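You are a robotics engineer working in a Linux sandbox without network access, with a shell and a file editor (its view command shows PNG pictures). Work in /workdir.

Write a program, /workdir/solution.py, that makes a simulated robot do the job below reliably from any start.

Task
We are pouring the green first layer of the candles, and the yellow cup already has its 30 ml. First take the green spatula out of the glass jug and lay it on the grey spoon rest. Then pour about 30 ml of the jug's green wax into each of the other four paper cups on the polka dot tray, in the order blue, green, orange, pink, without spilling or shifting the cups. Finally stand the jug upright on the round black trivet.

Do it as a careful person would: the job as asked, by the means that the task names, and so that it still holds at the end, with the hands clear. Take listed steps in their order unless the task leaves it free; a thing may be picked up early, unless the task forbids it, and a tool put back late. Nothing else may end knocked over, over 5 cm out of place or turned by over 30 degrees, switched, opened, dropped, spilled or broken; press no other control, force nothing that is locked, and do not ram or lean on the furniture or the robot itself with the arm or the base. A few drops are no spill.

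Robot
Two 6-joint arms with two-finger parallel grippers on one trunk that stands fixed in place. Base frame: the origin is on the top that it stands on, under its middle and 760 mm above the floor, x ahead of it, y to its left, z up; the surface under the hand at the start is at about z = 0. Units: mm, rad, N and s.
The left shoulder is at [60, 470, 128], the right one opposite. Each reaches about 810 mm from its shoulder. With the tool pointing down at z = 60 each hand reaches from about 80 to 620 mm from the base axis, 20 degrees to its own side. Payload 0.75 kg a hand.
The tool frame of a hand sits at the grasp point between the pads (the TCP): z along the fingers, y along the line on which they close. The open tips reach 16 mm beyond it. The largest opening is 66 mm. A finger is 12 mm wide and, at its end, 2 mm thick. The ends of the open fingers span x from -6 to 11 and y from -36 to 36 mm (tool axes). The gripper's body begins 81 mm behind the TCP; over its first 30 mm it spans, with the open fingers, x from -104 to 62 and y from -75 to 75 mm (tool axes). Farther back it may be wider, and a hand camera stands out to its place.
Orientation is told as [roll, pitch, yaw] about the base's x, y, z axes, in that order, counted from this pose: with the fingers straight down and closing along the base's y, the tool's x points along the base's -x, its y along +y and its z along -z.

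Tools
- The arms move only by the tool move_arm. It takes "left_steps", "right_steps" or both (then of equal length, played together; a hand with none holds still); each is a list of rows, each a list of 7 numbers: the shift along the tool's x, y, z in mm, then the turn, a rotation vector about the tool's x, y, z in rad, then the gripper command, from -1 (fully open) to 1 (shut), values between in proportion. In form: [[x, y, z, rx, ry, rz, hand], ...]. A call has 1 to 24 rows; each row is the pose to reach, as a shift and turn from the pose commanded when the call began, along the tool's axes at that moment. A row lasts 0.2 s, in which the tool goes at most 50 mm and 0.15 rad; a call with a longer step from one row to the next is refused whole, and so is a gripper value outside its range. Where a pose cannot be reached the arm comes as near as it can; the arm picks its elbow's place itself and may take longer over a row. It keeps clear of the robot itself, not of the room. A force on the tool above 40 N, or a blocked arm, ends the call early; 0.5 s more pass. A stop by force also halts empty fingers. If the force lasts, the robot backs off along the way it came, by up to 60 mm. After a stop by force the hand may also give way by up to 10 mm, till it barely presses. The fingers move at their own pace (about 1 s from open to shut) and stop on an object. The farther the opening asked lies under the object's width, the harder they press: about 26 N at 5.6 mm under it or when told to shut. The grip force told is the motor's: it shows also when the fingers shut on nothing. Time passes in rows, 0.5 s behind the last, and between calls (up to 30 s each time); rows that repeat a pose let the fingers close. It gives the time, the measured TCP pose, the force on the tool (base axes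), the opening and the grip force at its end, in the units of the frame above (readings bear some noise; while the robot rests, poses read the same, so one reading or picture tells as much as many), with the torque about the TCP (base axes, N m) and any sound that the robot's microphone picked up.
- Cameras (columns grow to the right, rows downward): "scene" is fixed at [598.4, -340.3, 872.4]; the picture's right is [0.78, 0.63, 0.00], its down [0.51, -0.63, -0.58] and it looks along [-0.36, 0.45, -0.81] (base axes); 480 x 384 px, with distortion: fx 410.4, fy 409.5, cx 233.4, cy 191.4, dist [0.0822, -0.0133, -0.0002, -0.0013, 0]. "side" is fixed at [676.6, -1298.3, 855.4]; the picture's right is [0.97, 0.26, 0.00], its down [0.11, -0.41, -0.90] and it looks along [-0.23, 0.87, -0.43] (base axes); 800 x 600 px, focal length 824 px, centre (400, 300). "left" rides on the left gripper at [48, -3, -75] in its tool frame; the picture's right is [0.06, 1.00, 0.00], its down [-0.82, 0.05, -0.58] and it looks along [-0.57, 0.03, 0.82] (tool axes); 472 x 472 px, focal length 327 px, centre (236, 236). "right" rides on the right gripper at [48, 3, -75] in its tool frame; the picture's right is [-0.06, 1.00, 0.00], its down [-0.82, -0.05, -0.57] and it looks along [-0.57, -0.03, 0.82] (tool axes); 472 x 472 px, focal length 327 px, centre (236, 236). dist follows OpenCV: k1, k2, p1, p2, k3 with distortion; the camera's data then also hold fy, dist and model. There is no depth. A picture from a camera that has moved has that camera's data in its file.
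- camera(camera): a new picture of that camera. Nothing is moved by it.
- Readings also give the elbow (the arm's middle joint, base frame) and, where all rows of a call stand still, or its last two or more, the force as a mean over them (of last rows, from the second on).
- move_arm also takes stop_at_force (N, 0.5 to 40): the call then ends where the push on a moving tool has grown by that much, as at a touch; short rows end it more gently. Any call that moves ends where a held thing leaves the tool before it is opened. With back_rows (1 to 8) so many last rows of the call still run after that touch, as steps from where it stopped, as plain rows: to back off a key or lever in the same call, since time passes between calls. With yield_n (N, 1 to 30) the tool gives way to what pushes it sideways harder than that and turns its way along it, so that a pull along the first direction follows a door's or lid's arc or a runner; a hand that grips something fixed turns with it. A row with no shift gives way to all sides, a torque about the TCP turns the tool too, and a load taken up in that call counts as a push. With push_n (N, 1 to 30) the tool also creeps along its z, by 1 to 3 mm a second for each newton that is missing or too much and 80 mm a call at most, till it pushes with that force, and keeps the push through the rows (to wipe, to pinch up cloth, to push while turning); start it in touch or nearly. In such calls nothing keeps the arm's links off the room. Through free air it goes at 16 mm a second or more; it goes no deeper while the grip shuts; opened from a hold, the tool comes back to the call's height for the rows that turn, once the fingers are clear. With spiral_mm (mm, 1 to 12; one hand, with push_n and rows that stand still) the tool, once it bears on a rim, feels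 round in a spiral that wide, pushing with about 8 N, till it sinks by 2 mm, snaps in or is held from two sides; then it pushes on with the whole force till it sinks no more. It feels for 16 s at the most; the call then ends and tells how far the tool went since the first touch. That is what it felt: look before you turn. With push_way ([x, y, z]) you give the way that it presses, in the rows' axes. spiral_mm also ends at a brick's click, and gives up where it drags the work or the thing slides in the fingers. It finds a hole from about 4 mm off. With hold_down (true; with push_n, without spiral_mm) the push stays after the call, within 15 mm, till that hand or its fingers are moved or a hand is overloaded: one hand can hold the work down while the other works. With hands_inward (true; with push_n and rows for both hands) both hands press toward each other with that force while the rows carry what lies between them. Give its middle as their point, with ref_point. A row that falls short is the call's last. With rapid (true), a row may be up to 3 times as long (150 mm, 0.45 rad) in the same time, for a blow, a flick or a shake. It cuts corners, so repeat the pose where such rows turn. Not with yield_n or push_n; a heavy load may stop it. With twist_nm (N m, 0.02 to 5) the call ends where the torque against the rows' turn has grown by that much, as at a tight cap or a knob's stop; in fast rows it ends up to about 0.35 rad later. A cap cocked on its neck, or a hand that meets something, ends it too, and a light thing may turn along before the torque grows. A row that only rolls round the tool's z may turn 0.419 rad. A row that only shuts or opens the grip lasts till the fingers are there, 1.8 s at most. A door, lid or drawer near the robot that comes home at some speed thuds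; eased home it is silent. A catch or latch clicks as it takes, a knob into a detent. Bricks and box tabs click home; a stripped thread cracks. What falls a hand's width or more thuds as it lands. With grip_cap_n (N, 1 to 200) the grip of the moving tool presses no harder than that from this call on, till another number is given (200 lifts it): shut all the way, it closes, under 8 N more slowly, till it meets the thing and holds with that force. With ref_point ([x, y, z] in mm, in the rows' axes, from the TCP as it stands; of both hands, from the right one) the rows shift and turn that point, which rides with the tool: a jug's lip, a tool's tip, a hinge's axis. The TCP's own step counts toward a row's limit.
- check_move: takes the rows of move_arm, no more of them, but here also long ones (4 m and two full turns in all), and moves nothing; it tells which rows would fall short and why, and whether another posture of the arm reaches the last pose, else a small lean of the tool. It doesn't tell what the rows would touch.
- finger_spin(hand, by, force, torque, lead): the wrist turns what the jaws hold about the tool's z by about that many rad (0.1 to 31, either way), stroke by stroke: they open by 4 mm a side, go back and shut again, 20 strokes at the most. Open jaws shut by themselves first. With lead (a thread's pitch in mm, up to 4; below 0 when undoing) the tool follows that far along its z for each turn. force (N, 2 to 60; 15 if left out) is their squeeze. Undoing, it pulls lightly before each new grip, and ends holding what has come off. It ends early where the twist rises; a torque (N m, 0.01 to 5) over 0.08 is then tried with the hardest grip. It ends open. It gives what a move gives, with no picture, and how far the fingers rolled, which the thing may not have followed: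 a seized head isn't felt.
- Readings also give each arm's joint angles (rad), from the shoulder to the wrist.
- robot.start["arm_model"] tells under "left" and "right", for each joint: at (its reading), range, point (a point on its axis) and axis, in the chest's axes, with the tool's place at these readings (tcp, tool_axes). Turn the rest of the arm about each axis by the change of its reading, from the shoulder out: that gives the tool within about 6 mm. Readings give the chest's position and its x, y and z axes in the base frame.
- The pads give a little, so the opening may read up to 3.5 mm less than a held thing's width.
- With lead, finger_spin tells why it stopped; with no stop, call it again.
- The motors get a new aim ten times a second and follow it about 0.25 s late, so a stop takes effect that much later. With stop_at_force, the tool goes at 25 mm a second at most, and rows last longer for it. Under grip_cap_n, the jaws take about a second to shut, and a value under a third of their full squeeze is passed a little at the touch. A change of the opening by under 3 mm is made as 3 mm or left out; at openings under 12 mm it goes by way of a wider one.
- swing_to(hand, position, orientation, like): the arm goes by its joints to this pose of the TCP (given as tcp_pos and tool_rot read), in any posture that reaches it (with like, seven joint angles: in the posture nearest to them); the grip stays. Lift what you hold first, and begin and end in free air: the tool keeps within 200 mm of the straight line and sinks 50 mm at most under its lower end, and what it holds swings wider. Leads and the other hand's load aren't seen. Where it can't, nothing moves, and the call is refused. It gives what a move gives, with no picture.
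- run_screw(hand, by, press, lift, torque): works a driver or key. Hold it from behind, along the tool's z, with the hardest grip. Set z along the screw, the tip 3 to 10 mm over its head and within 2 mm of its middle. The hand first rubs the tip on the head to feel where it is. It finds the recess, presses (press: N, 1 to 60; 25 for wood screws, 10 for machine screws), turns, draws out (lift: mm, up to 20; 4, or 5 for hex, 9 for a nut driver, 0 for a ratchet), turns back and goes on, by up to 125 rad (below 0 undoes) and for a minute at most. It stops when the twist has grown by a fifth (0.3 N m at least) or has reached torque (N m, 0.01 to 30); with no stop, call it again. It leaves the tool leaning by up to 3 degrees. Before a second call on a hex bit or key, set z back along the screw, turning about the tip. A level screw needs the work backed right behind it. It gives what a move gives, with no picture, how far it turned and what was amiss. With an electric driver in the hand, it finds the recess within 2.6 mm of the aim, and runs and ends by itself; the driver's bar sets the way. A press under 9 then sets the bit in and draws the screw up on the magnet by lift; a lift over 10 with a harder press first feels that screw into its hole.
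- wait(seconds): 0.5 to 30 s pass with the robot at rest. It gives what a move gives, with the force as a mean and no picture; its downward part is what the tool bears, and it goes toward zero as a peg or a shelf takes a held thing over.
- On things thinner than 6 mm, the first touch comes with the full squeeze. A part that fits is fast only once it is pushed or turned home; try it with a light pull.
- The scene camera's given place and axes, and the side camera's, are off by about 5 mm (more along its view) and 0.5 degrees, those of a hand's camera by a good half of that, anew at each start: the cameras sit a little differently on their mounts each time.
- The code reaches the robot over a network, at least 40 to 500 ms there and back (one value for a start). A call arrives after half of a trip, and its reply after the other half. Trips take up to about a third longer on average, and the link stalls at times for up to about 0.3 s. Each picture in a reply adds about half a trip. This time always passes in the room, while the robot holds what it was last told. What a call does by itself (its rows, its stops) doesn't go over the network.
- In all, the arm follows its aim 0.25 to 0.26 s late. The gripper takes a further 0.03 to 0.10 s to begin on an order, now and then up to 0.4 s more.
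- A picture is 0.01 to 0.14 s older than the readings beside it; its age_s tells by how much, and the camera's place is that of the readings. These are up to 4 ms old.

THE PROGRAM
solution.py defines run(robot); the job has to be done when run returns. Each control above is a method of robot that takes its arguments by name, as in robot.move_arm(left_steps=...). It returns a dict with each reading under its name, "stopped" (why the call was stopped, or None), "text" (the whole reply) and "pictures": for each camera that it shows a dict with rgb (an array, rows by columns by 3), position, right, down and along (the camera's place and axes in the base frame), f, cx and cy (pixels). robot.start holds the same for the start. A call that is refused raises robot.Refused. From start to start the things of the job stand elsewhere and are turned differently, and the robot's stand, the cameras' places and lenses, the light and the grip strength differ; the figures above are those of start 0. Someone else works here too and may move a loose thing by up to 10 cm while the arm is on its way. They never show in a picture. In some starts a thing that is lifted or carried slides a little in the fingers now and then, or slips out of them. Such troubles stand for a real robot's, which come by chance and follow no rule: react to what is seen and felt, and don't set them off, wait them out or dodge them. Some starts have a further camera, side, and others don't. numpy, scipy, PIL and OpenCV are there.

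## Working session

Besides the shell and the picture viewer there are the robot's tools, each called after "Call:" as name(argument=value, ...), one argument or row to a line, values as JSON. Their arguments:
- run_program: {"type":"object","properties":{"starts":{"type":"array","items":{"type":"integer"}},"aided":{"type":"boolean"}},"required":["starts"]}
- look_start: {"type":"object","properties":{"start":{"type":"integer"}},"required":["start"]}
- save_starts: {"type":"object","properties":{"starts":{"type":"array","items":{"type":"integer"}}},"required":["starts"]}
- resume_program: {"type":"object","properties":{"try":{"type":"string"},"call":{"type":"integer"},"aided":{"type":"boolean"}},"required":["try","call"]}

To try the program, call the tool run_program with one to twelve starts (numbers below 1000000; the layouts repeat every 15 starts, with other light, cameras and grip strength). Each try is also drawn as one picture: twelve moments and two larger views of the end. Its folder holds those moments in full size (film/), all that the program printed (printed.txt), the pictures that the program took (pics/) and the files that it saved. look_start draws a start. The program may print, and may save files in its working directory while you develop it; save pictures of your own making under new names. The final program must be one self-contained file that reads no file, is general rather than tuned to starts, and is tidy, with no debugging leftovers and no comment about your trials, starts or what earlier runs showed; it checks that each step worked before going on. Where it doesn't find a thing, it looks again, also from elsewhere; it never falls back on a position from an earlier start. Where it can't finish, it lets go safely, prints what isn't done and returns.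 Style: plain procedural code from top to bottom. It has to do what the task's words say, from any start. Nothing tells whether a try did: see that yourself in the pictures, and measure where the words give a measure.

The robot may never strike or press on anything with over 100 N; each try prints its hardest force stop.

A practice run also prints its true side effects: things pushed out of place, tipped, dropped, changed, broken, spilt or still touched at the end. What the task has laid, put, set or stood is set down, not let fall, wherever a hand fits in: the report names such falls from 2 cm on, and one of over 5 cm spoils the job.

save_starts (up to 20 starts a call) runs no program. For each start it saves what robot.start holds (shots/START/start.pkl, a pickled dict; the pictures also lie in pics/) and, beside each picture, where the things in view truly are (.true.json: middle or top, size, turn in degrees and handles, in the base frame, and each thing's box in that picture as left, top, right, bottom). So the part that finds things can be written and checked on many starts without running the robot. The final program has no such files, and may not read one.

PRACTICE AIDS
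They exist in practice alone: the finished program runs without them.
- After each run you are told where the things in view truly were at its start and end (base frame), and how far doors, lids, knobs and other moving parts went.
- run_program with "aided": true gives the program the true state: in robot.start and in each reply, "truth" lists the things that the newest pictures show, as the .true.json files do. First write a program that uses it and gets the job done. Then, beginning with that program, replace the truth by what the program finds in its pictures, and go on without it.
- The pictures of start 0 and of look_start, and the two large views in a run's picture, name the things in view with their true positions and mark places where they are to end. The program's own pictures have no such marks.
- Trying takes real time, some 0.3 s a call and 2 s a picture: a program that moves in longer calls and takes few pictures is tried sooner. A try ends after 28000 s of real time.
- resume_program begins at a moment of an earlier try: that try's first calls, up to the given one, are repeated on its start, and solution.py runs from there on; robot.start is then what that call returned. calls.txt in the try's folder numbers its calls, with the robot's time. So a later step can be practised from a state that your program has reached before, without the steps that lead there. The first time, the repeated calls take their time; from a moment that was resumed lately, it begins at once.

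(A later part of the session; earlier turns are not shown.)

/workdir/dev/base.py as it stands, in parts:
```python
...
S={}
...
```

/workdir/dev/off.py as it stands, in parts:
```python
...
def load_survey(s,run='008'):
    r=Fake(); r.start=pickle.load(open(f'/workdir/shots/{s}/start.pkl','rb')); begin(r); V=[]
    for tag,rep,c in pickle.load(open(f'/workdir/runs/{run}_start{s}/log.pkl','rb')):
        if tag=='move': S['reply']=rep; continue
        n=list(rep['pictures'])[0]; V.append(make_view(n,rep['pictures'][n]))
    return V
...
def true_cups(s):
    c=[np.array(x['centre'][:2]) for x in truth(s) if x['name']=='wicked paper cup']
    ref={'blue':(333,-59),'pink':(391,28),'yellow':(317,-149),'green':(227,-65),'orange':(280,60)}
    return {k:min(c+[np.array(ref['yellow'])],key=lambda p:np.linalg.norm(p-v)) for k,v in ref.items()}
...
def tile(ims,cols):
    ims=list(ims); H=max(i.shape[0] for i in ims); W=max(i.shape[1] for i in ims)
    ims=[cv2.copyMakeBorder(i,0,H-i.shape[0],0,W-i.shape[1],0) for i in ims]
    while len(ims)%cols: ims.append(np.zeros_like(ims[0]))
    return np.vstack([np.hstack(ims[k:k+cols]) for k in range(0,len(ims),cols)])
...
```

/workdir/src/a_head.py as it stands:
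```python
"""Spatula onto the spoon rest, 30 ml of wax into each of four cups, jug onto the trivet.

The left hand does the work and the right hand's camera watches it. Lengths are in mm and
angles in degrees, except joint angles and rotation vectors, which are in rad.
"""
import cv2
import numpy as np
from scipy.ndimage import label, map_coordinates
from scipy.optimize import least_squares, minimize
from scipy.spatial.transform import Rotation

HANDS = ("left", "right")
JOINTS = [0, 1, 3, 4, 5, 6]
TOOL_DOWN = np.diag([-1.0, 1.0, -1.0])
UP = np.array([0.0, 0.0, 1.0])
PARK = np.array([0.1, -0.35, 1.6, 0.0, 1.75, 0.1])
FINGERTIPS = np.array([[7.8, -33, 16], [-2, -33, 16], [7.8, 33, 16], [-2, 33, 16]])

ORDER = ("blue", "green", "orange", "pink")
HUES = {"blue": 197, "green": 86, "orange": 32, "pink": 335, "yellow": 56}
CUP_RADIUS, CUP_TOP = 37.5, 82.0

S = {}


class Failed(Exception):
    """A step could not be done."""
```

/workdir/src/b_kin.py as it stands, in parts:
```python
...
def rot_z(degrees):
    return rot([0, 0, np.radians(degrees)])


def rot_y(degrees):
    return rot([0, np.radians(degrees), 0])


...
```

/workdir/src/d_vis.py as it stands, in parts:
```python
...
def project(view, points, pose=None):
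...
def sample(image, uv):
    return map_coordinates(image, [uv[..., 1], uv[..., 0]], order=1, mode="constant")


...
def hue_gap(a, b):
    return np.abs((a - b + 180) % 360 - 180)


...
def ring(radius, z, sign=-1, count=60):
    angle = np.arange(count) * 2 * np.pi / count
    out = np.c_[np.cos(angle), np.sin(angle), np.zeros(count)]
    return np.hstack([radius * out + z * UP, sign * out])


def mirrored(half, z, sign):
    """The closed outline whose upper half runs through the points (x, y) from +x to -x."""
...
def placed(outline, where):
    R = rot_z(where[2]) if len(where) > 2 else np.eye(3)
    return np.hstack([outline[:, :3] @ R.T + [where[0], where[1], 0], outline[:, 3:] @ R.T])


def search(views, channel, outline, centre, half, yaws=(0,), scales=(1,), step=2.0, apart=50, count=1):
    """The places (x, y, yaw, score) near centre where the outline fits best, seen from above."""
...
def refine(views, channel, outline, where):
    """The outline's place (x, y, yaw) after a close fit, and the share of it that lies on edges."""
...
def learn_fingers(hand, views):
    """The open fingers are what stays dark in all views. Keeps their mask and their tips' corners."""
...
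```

View /workdir/view/m1.png

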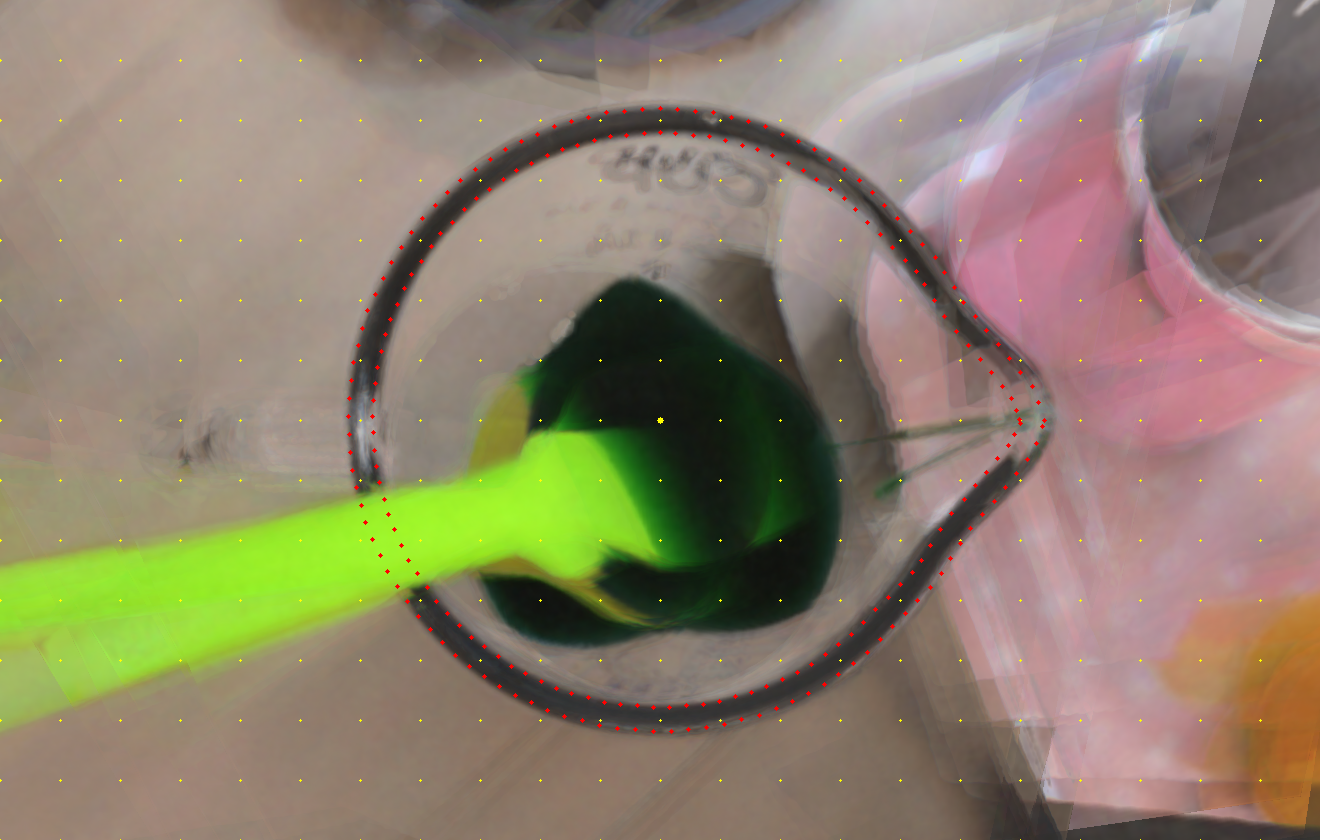

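```bash
cd /workdir; cat > dev/u8.py <<'E'
exec(open('/workdir/dev/off.py').read())
E=pickle.load(open('/workdir/dev/err.pkl','rb')); acc=[]
half=[(64,0),(62.5,5),(57,12),(51,19),(46,27)]+[(52*np.cos(a),52*np.sin(a)) for a in np.radians(np.arange(40,181,10))]
O=mirrored(half,97,1); I=O.copy(); I[:,:3]-=4*O[:,3:]; I[:,3:]*=-1
ang=np.radians(np.arange(0,61,3)); rr=np.arange(44,70,.25)
for s in(1,2,4,5,6,9):
    V=load_survey(s); S['error']=E[s]; W=V[15:18]
    x,sh=refine(W,'light',np.vstack([O,I]),(436+{2:6,4:-7,5:4}.get(s,0),157,227.5))
    for v in W:
      for sg in(1,-1):
        P=np.dstack([np.outer(np.cos(ang),rr),sg*np.outer(np.sin(ang),rr),np.full((len(ang),len(rr)),97)])@rot_z(x[2]).T+[x[0],x[1],0]
        uv=project(v,P); g=np.gradient(sample(v['light'],uv),axis=1); acc.append(g/(np.abs(g)+1)*(sample(S['clear']['left'],uv)>.9))
m=np.mean(acc,0)
for a,row in zip(ang,m): print(round(np.degrees(a)),'outer',rr[row.argmax()],round(row.max(),2),'inner',rr[row.argmin()],round(row.min(),2))
REST=mirrored([(108,0),(107,6),(102,14),(95,20),(85,23.5),(10,23.5),(0,31),(-10,37),(-20,42),(-30,45),(-50,47),(-70,44),(-80,40),(-90,34),(-100,24),(-105,17),(-108,8),(-108,0)],18,-1)
TRIV=ring(73.5,17,1,120)
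for s in(1,2,4,5,6,9):
    V=load_survey(s); S['error']=E[s]; print('start',s)
    for nm,W in(('scene',V[:1]),('side',V[1:2]),('all12',V[:12])):
        t=time.time()
        print('  ',nm,'rest',*[np.round(p*[1,1,1,100]) for p in search(W,'grey',REST,(380,100),420,range(0,360,6),step=3,count=2,apart=90)],'triv',*[np.round(p*[1,1,1,100]) for p in search(W,'light',TRIV,(380,100),420,step=3,count=2)],'jug',*[np.round(p*[1,1,1,100]) for p in search(W,'light',np.vstack([O,I]),(380,100),420,range(0,360,20),step=2,count=2)],round(time.time()-t,1))
    p=search(V[12:14],'grey',REST,(260,270),120,range(0,360,4),count=2,apart=90); print('   close rest',np.round(p[0][3],2),np.round(p[1][3],2),*refine(V[12:14],'grey',REST,p[0]),end=' ')
    p=search(V[18:],'light',TRIV,(580,40),120,count=2); print('triv',np.round(p[0][3],2),np.round(p[1][3],2),*refine(V[18:],'light',TRIV,p[0]))
E
python dev/u8.py 2>&1 | grep -v Warn
```

```text
0 outer 66.0 0.48 inner 64.25 -0.39
3 outer 65.5 0.4 inner 63.25 -0.42
6 outer 63.5 0.4 inner 57.5 -0.34
9 outer 62.0 0.55 inner 55.75 -0.42
12 outer 60.0 0.57 inner 53.75 -0.41
15 outer 58.25 0.52 inner 52.0 -0.45
18 outer 56.5 0.56 inner 50.25 -0.51
21 outer 55.5 0.45 inner 49.5 -0.47
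24 outer 52.75 0.41 inner 48.0 -0.49
27 outer 52.5 0.48 inner 49.25 -0.59
30 outer 51.5 0.56 inner 48.5 -0.61
33 outer 51.25 0.5 inner 48.25 -0.67
36 outer 51.5 0.51 inner 48.25 -0.61
39 outer 51.25 0.55 inner 48.25 -0.65
42 outer 51.25 0.54 inner 48.25 -0.61
45 outer 51.0 0.39 inner 48.25 -0.53
48 outer 51.25 0.44 inner 48.25 -0.53
51 outer 51.25 0.46 inner 47.0 -0.59
54 outer 51.5 0.49 inner 47.0 -0.58
57 outer 53.0 0.58 inner 47.0 -0.65
60 outer 53.0 0.57 inner 47.5 -0.68
start 1
   scene rest [266. 256.  84.  68.] [323. -41. 306.  64.] triv [584.  31.   0.  71.] [20. -8.  0. 37.] jug [438. 156.  80.  38.] [618. -68. 140.  22.] 0.8
   side rest [-13. 124. 102.  67.] [392. 130.  66.  64.] triv [581.  40.   0.  57.] [557.  -2.   0.  45.] jug [ 494. -136.  220.   25.] [338. -92.  20.  23.] 0.8
   all12 rest [266. 265.  90.  54.] [254. 172. 258.  42.] triv [575.  40.   0.  37.] [101. 409.   0.  26.] jug [436. 154.  20.  17.] [ 34. -62. 240.  12.] 1.4
   close rest 0.8 0.48 [262.5 270.4  90.5] 0.5924855491329479 triv 0.64 0.23 [577.7  45.3 -10.3] 0.575
start 2
   scene rest [275. 271.  90.  80.] [-16.  22. 144.  64.] triv [590.  43.   0.  75.] [20.  1.  0. 36.] jug [444. 156. 100.  31.] [596. -14. 320.  24.] 0.8
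   side rest [413.  19. 222.  82.] [263. 259.  90.  68.] triv [593.  37.   0.  37.] [602. 250.   0.  31.] jug [442. 154. 100.  29.] [178.  18. 120.  23.] 0.8
   all12 rest [272. 265.  84.  57.] [260. 172. 258.  45.] triv [581.  40.   0.  37.] [29. -8.  0. 28.] jug [442. 154. 100.  18.] [  38. -294.  180.   12.] 1.3
   close rest 0.81 0.45 [265.9 273.3  89.6] 0.7976878612716763 triv 0.68 0.26 [584.3  47.6  14. ] 0.8833333333333333
start 4
   scene rest [254. 262.  90.  84.] [-40.   7. 162.  67.] triv [572.  40.   0.  78.] [ 2.  1.  0. 41.] jug [426. 158. 240.  33.] [716. 204. 140.  28.] 0.8
   side rest [254. 238.  90.  74.] [194.  97. 108.  60.] triv [572.  40.   0.  72.] [284. -56.   0.  34.] jug [428. 152. 220.  37.] [542. -88. 180.  29.] 0.8
   all12 rest [254. 262.  90.  59.] [251. 169. 264.  43.] triv [566.  43.   0.  38.] [101. 403.   0.  29.] jug [426. 152. 100.  19.] [ 656. -302.  100.   10.] 1.3
   close rest 0.8 0.45 [255.9 270.5  90.4] 0.6560693641618497 triv 0.7 0.2 [569.7  39.1  -0.4] 0.8833333333333333
start 5
   scene rest [269. 265.  90.  78.] [272. 172. 276.  64.] triv [584.  40.   0.  77.] [11. -2.  0. 39.] jug [440. 152. 120.  34.] [560. -30. 320.  26.] 0.8
   side rest [ 380. -101.  138.   84.] [260. 271.  90.  73.] triv [584.  43.   0.  48.] [326.  82.   0.  42.] jug [178. 262. 140.  30.] [ 614. -264.  100.   30.] 0.9
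   all12 rest [269. 262.  90.  55.] [260. 166. 264.  41.] triv [575.  34.   0.  41.] [125. 433.   0.  30.] jug [438. 152. 100.  21.] [ -18. -258.   20.    9.] 1.3
   close rest 0.79 0.46 [265.4 270.5  89.3] 0.7341040462427746 triv 0.66 0.21 [581.1  39.4 -12.2] 0.6916666666666667
start 6
   scene rest [263. 265.  90.  78.] [-22.  46. 120.  70.] triv [575.  31.   0.  75.] [-1.  7.  0. 39.] jug [436. 154. 100.  40.] [688. 140. 140.  29.] 0.8
   side rest [287.  19. 300.  83.] [341. -56. 288.  61.] triv [581.  40.   0.  67.] [-40. 433.   0.  38.] jug [438. 154. 160.  37.] [ 612. -120.   40.   30.] 0.9
   all12 rest [266. 265.  90.  51.] [254. 175. 258.  39.] triv [569.  37.   0.  41.] [ 20. -17.   0.  26.] jug [436. 154. 100.  23.] [ 20. -50. 160.  13.] 1.3
   close rest 0.8 0.46 [262.  271.6  90.1] 0.661849710982659 triv 0.71 0.28 [576.8  41.   -0.1] 0.925
start 9
   scene rest [260. 271.  90.  84.] [257. 175. 264.  65.] triv [578.  49.   0.  71.] [ 83. 442.   0.  33.] jug [434. 158. 220.  41.] [596. 126. 140.  32.] 0.9
   side rest [260. 262.  90.  69.] [-40. 118. 114.  66.] triv [578.  46.   0.  67.] [575.  -2.   0.  44.] jug [ 536. -134.  140.   29.] [434. 156. 220.  28.] 0.8
   all12 rest [260. 268.  90.  63.] [251. 172. 258.  44.] triv [569.  40.   0.  36.] [ 11. -17.   0.  27.] jug [434. 158. 220.  19.] [128. 508. 320.   9.] 1.3
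   close rest 0.77 0.45 [259.9 273.6  90.6] 0.6069364161849711 triv 0.68 0.23 [575.4  44.7  -0.1] 0.8666666666666667
```

```bash
cd /workdir; cat > src/e_find.py <<'E'
# ---------------------------------------------------------------- finding the things

def teardrop(radius, spout, spread, sign):
    angle = np.arange(0, 181, 3.0)
    r = radius + spout * np.clip(1 - np.hypot(angle, 2) / spread, 0, 1)
    return mirrored(np.c_[r * np.cos(np.radians(angle)), r * np.sin(np.radians(angle))], JUG_TOP, sign)


JUG_RIM = np.vstack([teardrop(51.8, 15.3, 26, 1), teardrop(48, 13.5, 21, -1)])
TRIVET_EDGE = ring(73.5, 12, 1, 120)
REST_EDGE = mirrored([(108, 0), (107, 6), (102, 14), (95, 20), (85, 23.5), (10, 23.5), (0, 31), (-10, 37), (-20, 42),
                      (-30, 45), (-50, 47), (-70, 44), (-80, 40), (-90, 34), (-100, 24), (-105, 17), (-108, 0)], 18, -1)


def lime(view):
    """1 where the picture shows the spatula's green, 0 where not, -1 where something may hide it."""
    hue, saturation, value = np.moveaxis(view["hsv"], 2, 0)
    mask = np.uint8((hue_gap(hue, 88) < 20) & (saturation > 0.5) & (value > 0.25))
    verdict = np.where(value < 0.22, -1, cv2.dilate(mask, np.ones((2, 2), np.uint8)).astype(int))
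    for cup in S["cups"].values():
        body = np.vstack([placed(ring(r, z), cup)[:, :3] for r, z in ((41, CUP_TOP + 2), (31, 2))])
        hull = cv2.convexHull(np.int32(np.clip(project(view, body), -2000, 2000)))
        hidden = cv2.fillConvexPoly(np.zeros(mask.shape, np.uint8), hull, 1)
        verdict[hidden > 0] = -1
    return verdict


def carve_spatula(views, centre, half, step):
    """The spatula as the longest body that is green in all views: its handle's end, axis and length."""
    low, high = np.array(centre, float) - half, np.array(centre, float) + half
    low[2] = max(low[2], 0)
    grid = np.stack(np.meshgrid(*(np.arange(a, b, step) for a, b in zip(low, high)), indexing="ij"), -1)
    points = grid.reshape(-1, 3)
    alive, green, other = np.arange(len(points)), np.zeros(len(points)), np.zeros(len(points))
    for view in views:
        uv = project(view, points[alive])
        verdict = map_coordinates(lime(view), [uv[:, 1], uv[:, 0]], order=0, cval=-1)
        green[alive] += verdict == 1
        other[alive] += verdict == 0
        alive = alive[other[alive] <= len(views) // 5]
    solid = np.zeros(len(points), bool)
    solid[alive] = green[alive] >= min(3, len(views))
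    parts, count = label(solid.reshape(grid.shape[:3]), np.ones((3, 3, 3)))
    if not count:
        return None
    body = grid[parts == 1 + np.bincount(parts.ravel())[1:].argmax()]
    if len(body) * step ** 3 < 4000:
        return None
    middle, axis = body.mean(0), np.linalg.svd(body - body.mean(0), full_matrices=False)[2][0]
    for _ in range(2):
        offsets = points[solid] - middle
        body = points[solid][(np.linalg.norm(np.cross(offsets, axis), axis=1) < 28) & (np.abs(offsets @ axis) < 190)]
        run = (body - middle) @ axis
        slices = np.int32((run - run.min()) / 10)
        line = np.array([body[slices == k].mean(0) for k in np.unique(slices)])
        middle, axis = line.mean(0), np.linalg.svd(line - line.mean(0), full_matrices=False)[2][0]
    run = (body - middle) @ axis
    width = np.linalg.norm(np.cross(body - middle, axis), axis=1)
    if width[run > 0].mean() > width[run < 0].mean():
        axis, run = -axis, -run
    return middle + axis * run.max(), axis, np.ptp(run)


E
sed -i 's/^CUP_RADIUS, CUP_TOP = 37.5, 82.0/CUP_RADIUS, CUP_TOP, JUG_TOP = 37.5, 82.0, 97.0/' src/a_head.py
cat > dev/u9.py <<'E'
exec(open('/workdir/dev/off.py').read())
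E=pickle.load(open('/workdir/dev/err.pkl','rb')); acc=[]
ax=np.array([0.159,0.521,0.839]); end=np.array([447,195,94])+105*ax
for s in(1,2,4,5,6,9):
    V=load_survey(s); S['error']=E[s]; S['cups']=true_cups(s)
    for h in HANDS: learn_fingers(h,V[:12])
    x,sh=refine(V[15:18],'light',JUG_RIM,(436+{2:6,4:-7,5:4}.get(s,0),157,226)); print(s,'jug',x,round(sh,2)); b=np.r_[x[:2]-[435.3,156.9],0]
    for nm,W,c,h,st in(('coarse',[V[0]]+V[2:12],(400,100,130),(350,450,130),5),('close',V[14:18],(440,190,110),(130,130,130),2.5),('close3',V[15:18],(440,190,110),(130,130,130),2.5),('close+scene',V[12:18]+V[:1],(440,190,110),(130,130,130),2.5)):
        t=time.time(); r=carve_spatula(W,c,np.array(h),st)
        print('    ',nm,r and (r[0]-end-b,np.degrees(r[1]-ax),round(r[2])),round(time.time()-t,1))
E
python dev/u9.py 2>&1 | grep -v Warn
```

```text
1 jug [437.5 157.8 228. ] 0.68
     coarse (array([-1.5, -1.2, -1.8]), array([-3.4, -6.7,  4. ]), 178) 1.1
     close (array([-6.3, -2.3,  2.7]), array([-5.2, -2.5,  2.1]), 210) 0.2
     close3 (array([-4.7, -3.8, 11.5]), array([-3.6, -5.8,  3.6]), 213) 0.2
     close+scene (array([-4.4, -2.9,  1.7]), array([-3.7, -3.1,  2.3]), 210) 0.4
2 jug [442.1 159.5 227.8] 0.73
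     coarse (array([-0.1, -8.6, -0. ]), array([ -4.4, -11.5,   6. ]), 181) 0.9
     close (array([-5.9, -4.3, -0.1]), array([-4.9, -3.4,  2.6]), 206) 0.3
     close3 (array([-5.2, -8. , 12. ]), array([-4.1, -7.7,  4.5]), 211) 0.2
     close+scene (array([-2.3,  0.4,  4.1]), array([-3.9, -2.9,  2.2]), 214) 0.4
4 jug [429.  153.9 227.9] 0.74
     coarse (array([-3.2, -3.3, -1.3]), array([-3.2, -7.8,  4.5]), 176) 1.0
     close (array([-2.9, -2.4,  1.1]), array([-3.1, -3. ,  2.2]), 208) 0.2
     close3 (array([-0.7, -1.3,  7.8]), array([-2.2, -4.7,  3. ]), 210) 0.2
     close+scene (array([-3. , -5.9,  7.7]), array([-3.1, -5.9,  3.6]), 213) 0.5
5 jug [439.9 154.3 227.5] 0.73
     coarse (array([ 1.1,  4.2, -2. ]), array([-2.9, -5.7,  3.5]), 177) 0.9
     close (array([-8.9, -6. , -2.9]), array([-6.7, -2.3,  2.1]), 204) 0.2
     close3 (array([-5.7, -8.5, 12.3]), array([-3.9, -7.2,  4.3]), 212) 0.2
     close+scene (array([-4.6,  0.7,  1.3]), array([-5.4, -1.4,  1.5]), 212) 0.4
6 jug [436.1 156.2 227.9] 0.7
     coarse (array([ 30.3,  60.8, -22.2]), array([  8.2,  14.2, -15.8]), 206) 0.9
     close (array([-1.6, -2. , -1. ]), array([-3.2, -2.7,  2. ]), 207) 0.2
     close3 (array([-3.7, -9.1,  9.2]), array([-3.5, -7.5,  4.4]), 209) 0.3
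     close+scene (array([-1. , -3.2,  6.8]), array([-2.7, -4.6,  2.9]), 213) 0.4
9 jug [434.3 158.9 228. ] 0.71
     coarse (array([-4. , -3.8,  0. ]), array([-4.8, -9.2,  5.2]), 176) 1.2
     close (array([-3.1, -2.1,  2. ]), array([-3. , -3. ,  2.2]), 209) 0.2
     close3 (array([-1.7, -1.6,  6.6]), array([-2.7, -4.9,  3.1]), 209) 0.2
     close+scene (array([-5.2, -2.4,  2.3]), array([-4. , -2.9,  2.2]), 212) 0.5
```

```bash
cd /workdir; cat > dev/u10.py <<'E'
exec(open('/workdir/dev/off.py').read())
E=pickle.load(open('/workdir/dev/err.pkl','rb')); ims=[]
s=6; V=load_survey(s); S['error']=E[s]; R=rot_z(73)@rot_y(-57); C=np.array([447.8,194.3,94])
for k in(15,16,17,14,4,5,0,1):
    v=V[k]; x,y=np.meshgrid(np.arange(-120,120,1/3),np.arange(40,-40,-1/3)); P=np.dstack([x,y,0*x])@R.T+C
    uv=project(v,P).astype(np.float32); ims.append(grid(np.uint8(np.clip(cv2.remap(v['rgb'],uv[...,0],uv[...,1],cv2.INTER_CUBIC)[...,::-1],0,255)).copy(),120,40,1/3,10))
cv2.imwrite('/workdir/view/m1.png',tile(ims,2))
E
python dev/u10.py; ls runs/004_start7/pics | grep png | tr '\n' ' '
```

```text
000_left.png 000_right.png 000_scene.png 000_side.png 006_left.png 012_left.png 014_scene.png 016_side.png 017_left.png 025_side.png 026_left.png 029_side.png 032_side.png 034_side.png 036_side.png 038_side.png 041_scene.png 044_left.png 045_scene.png 
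```

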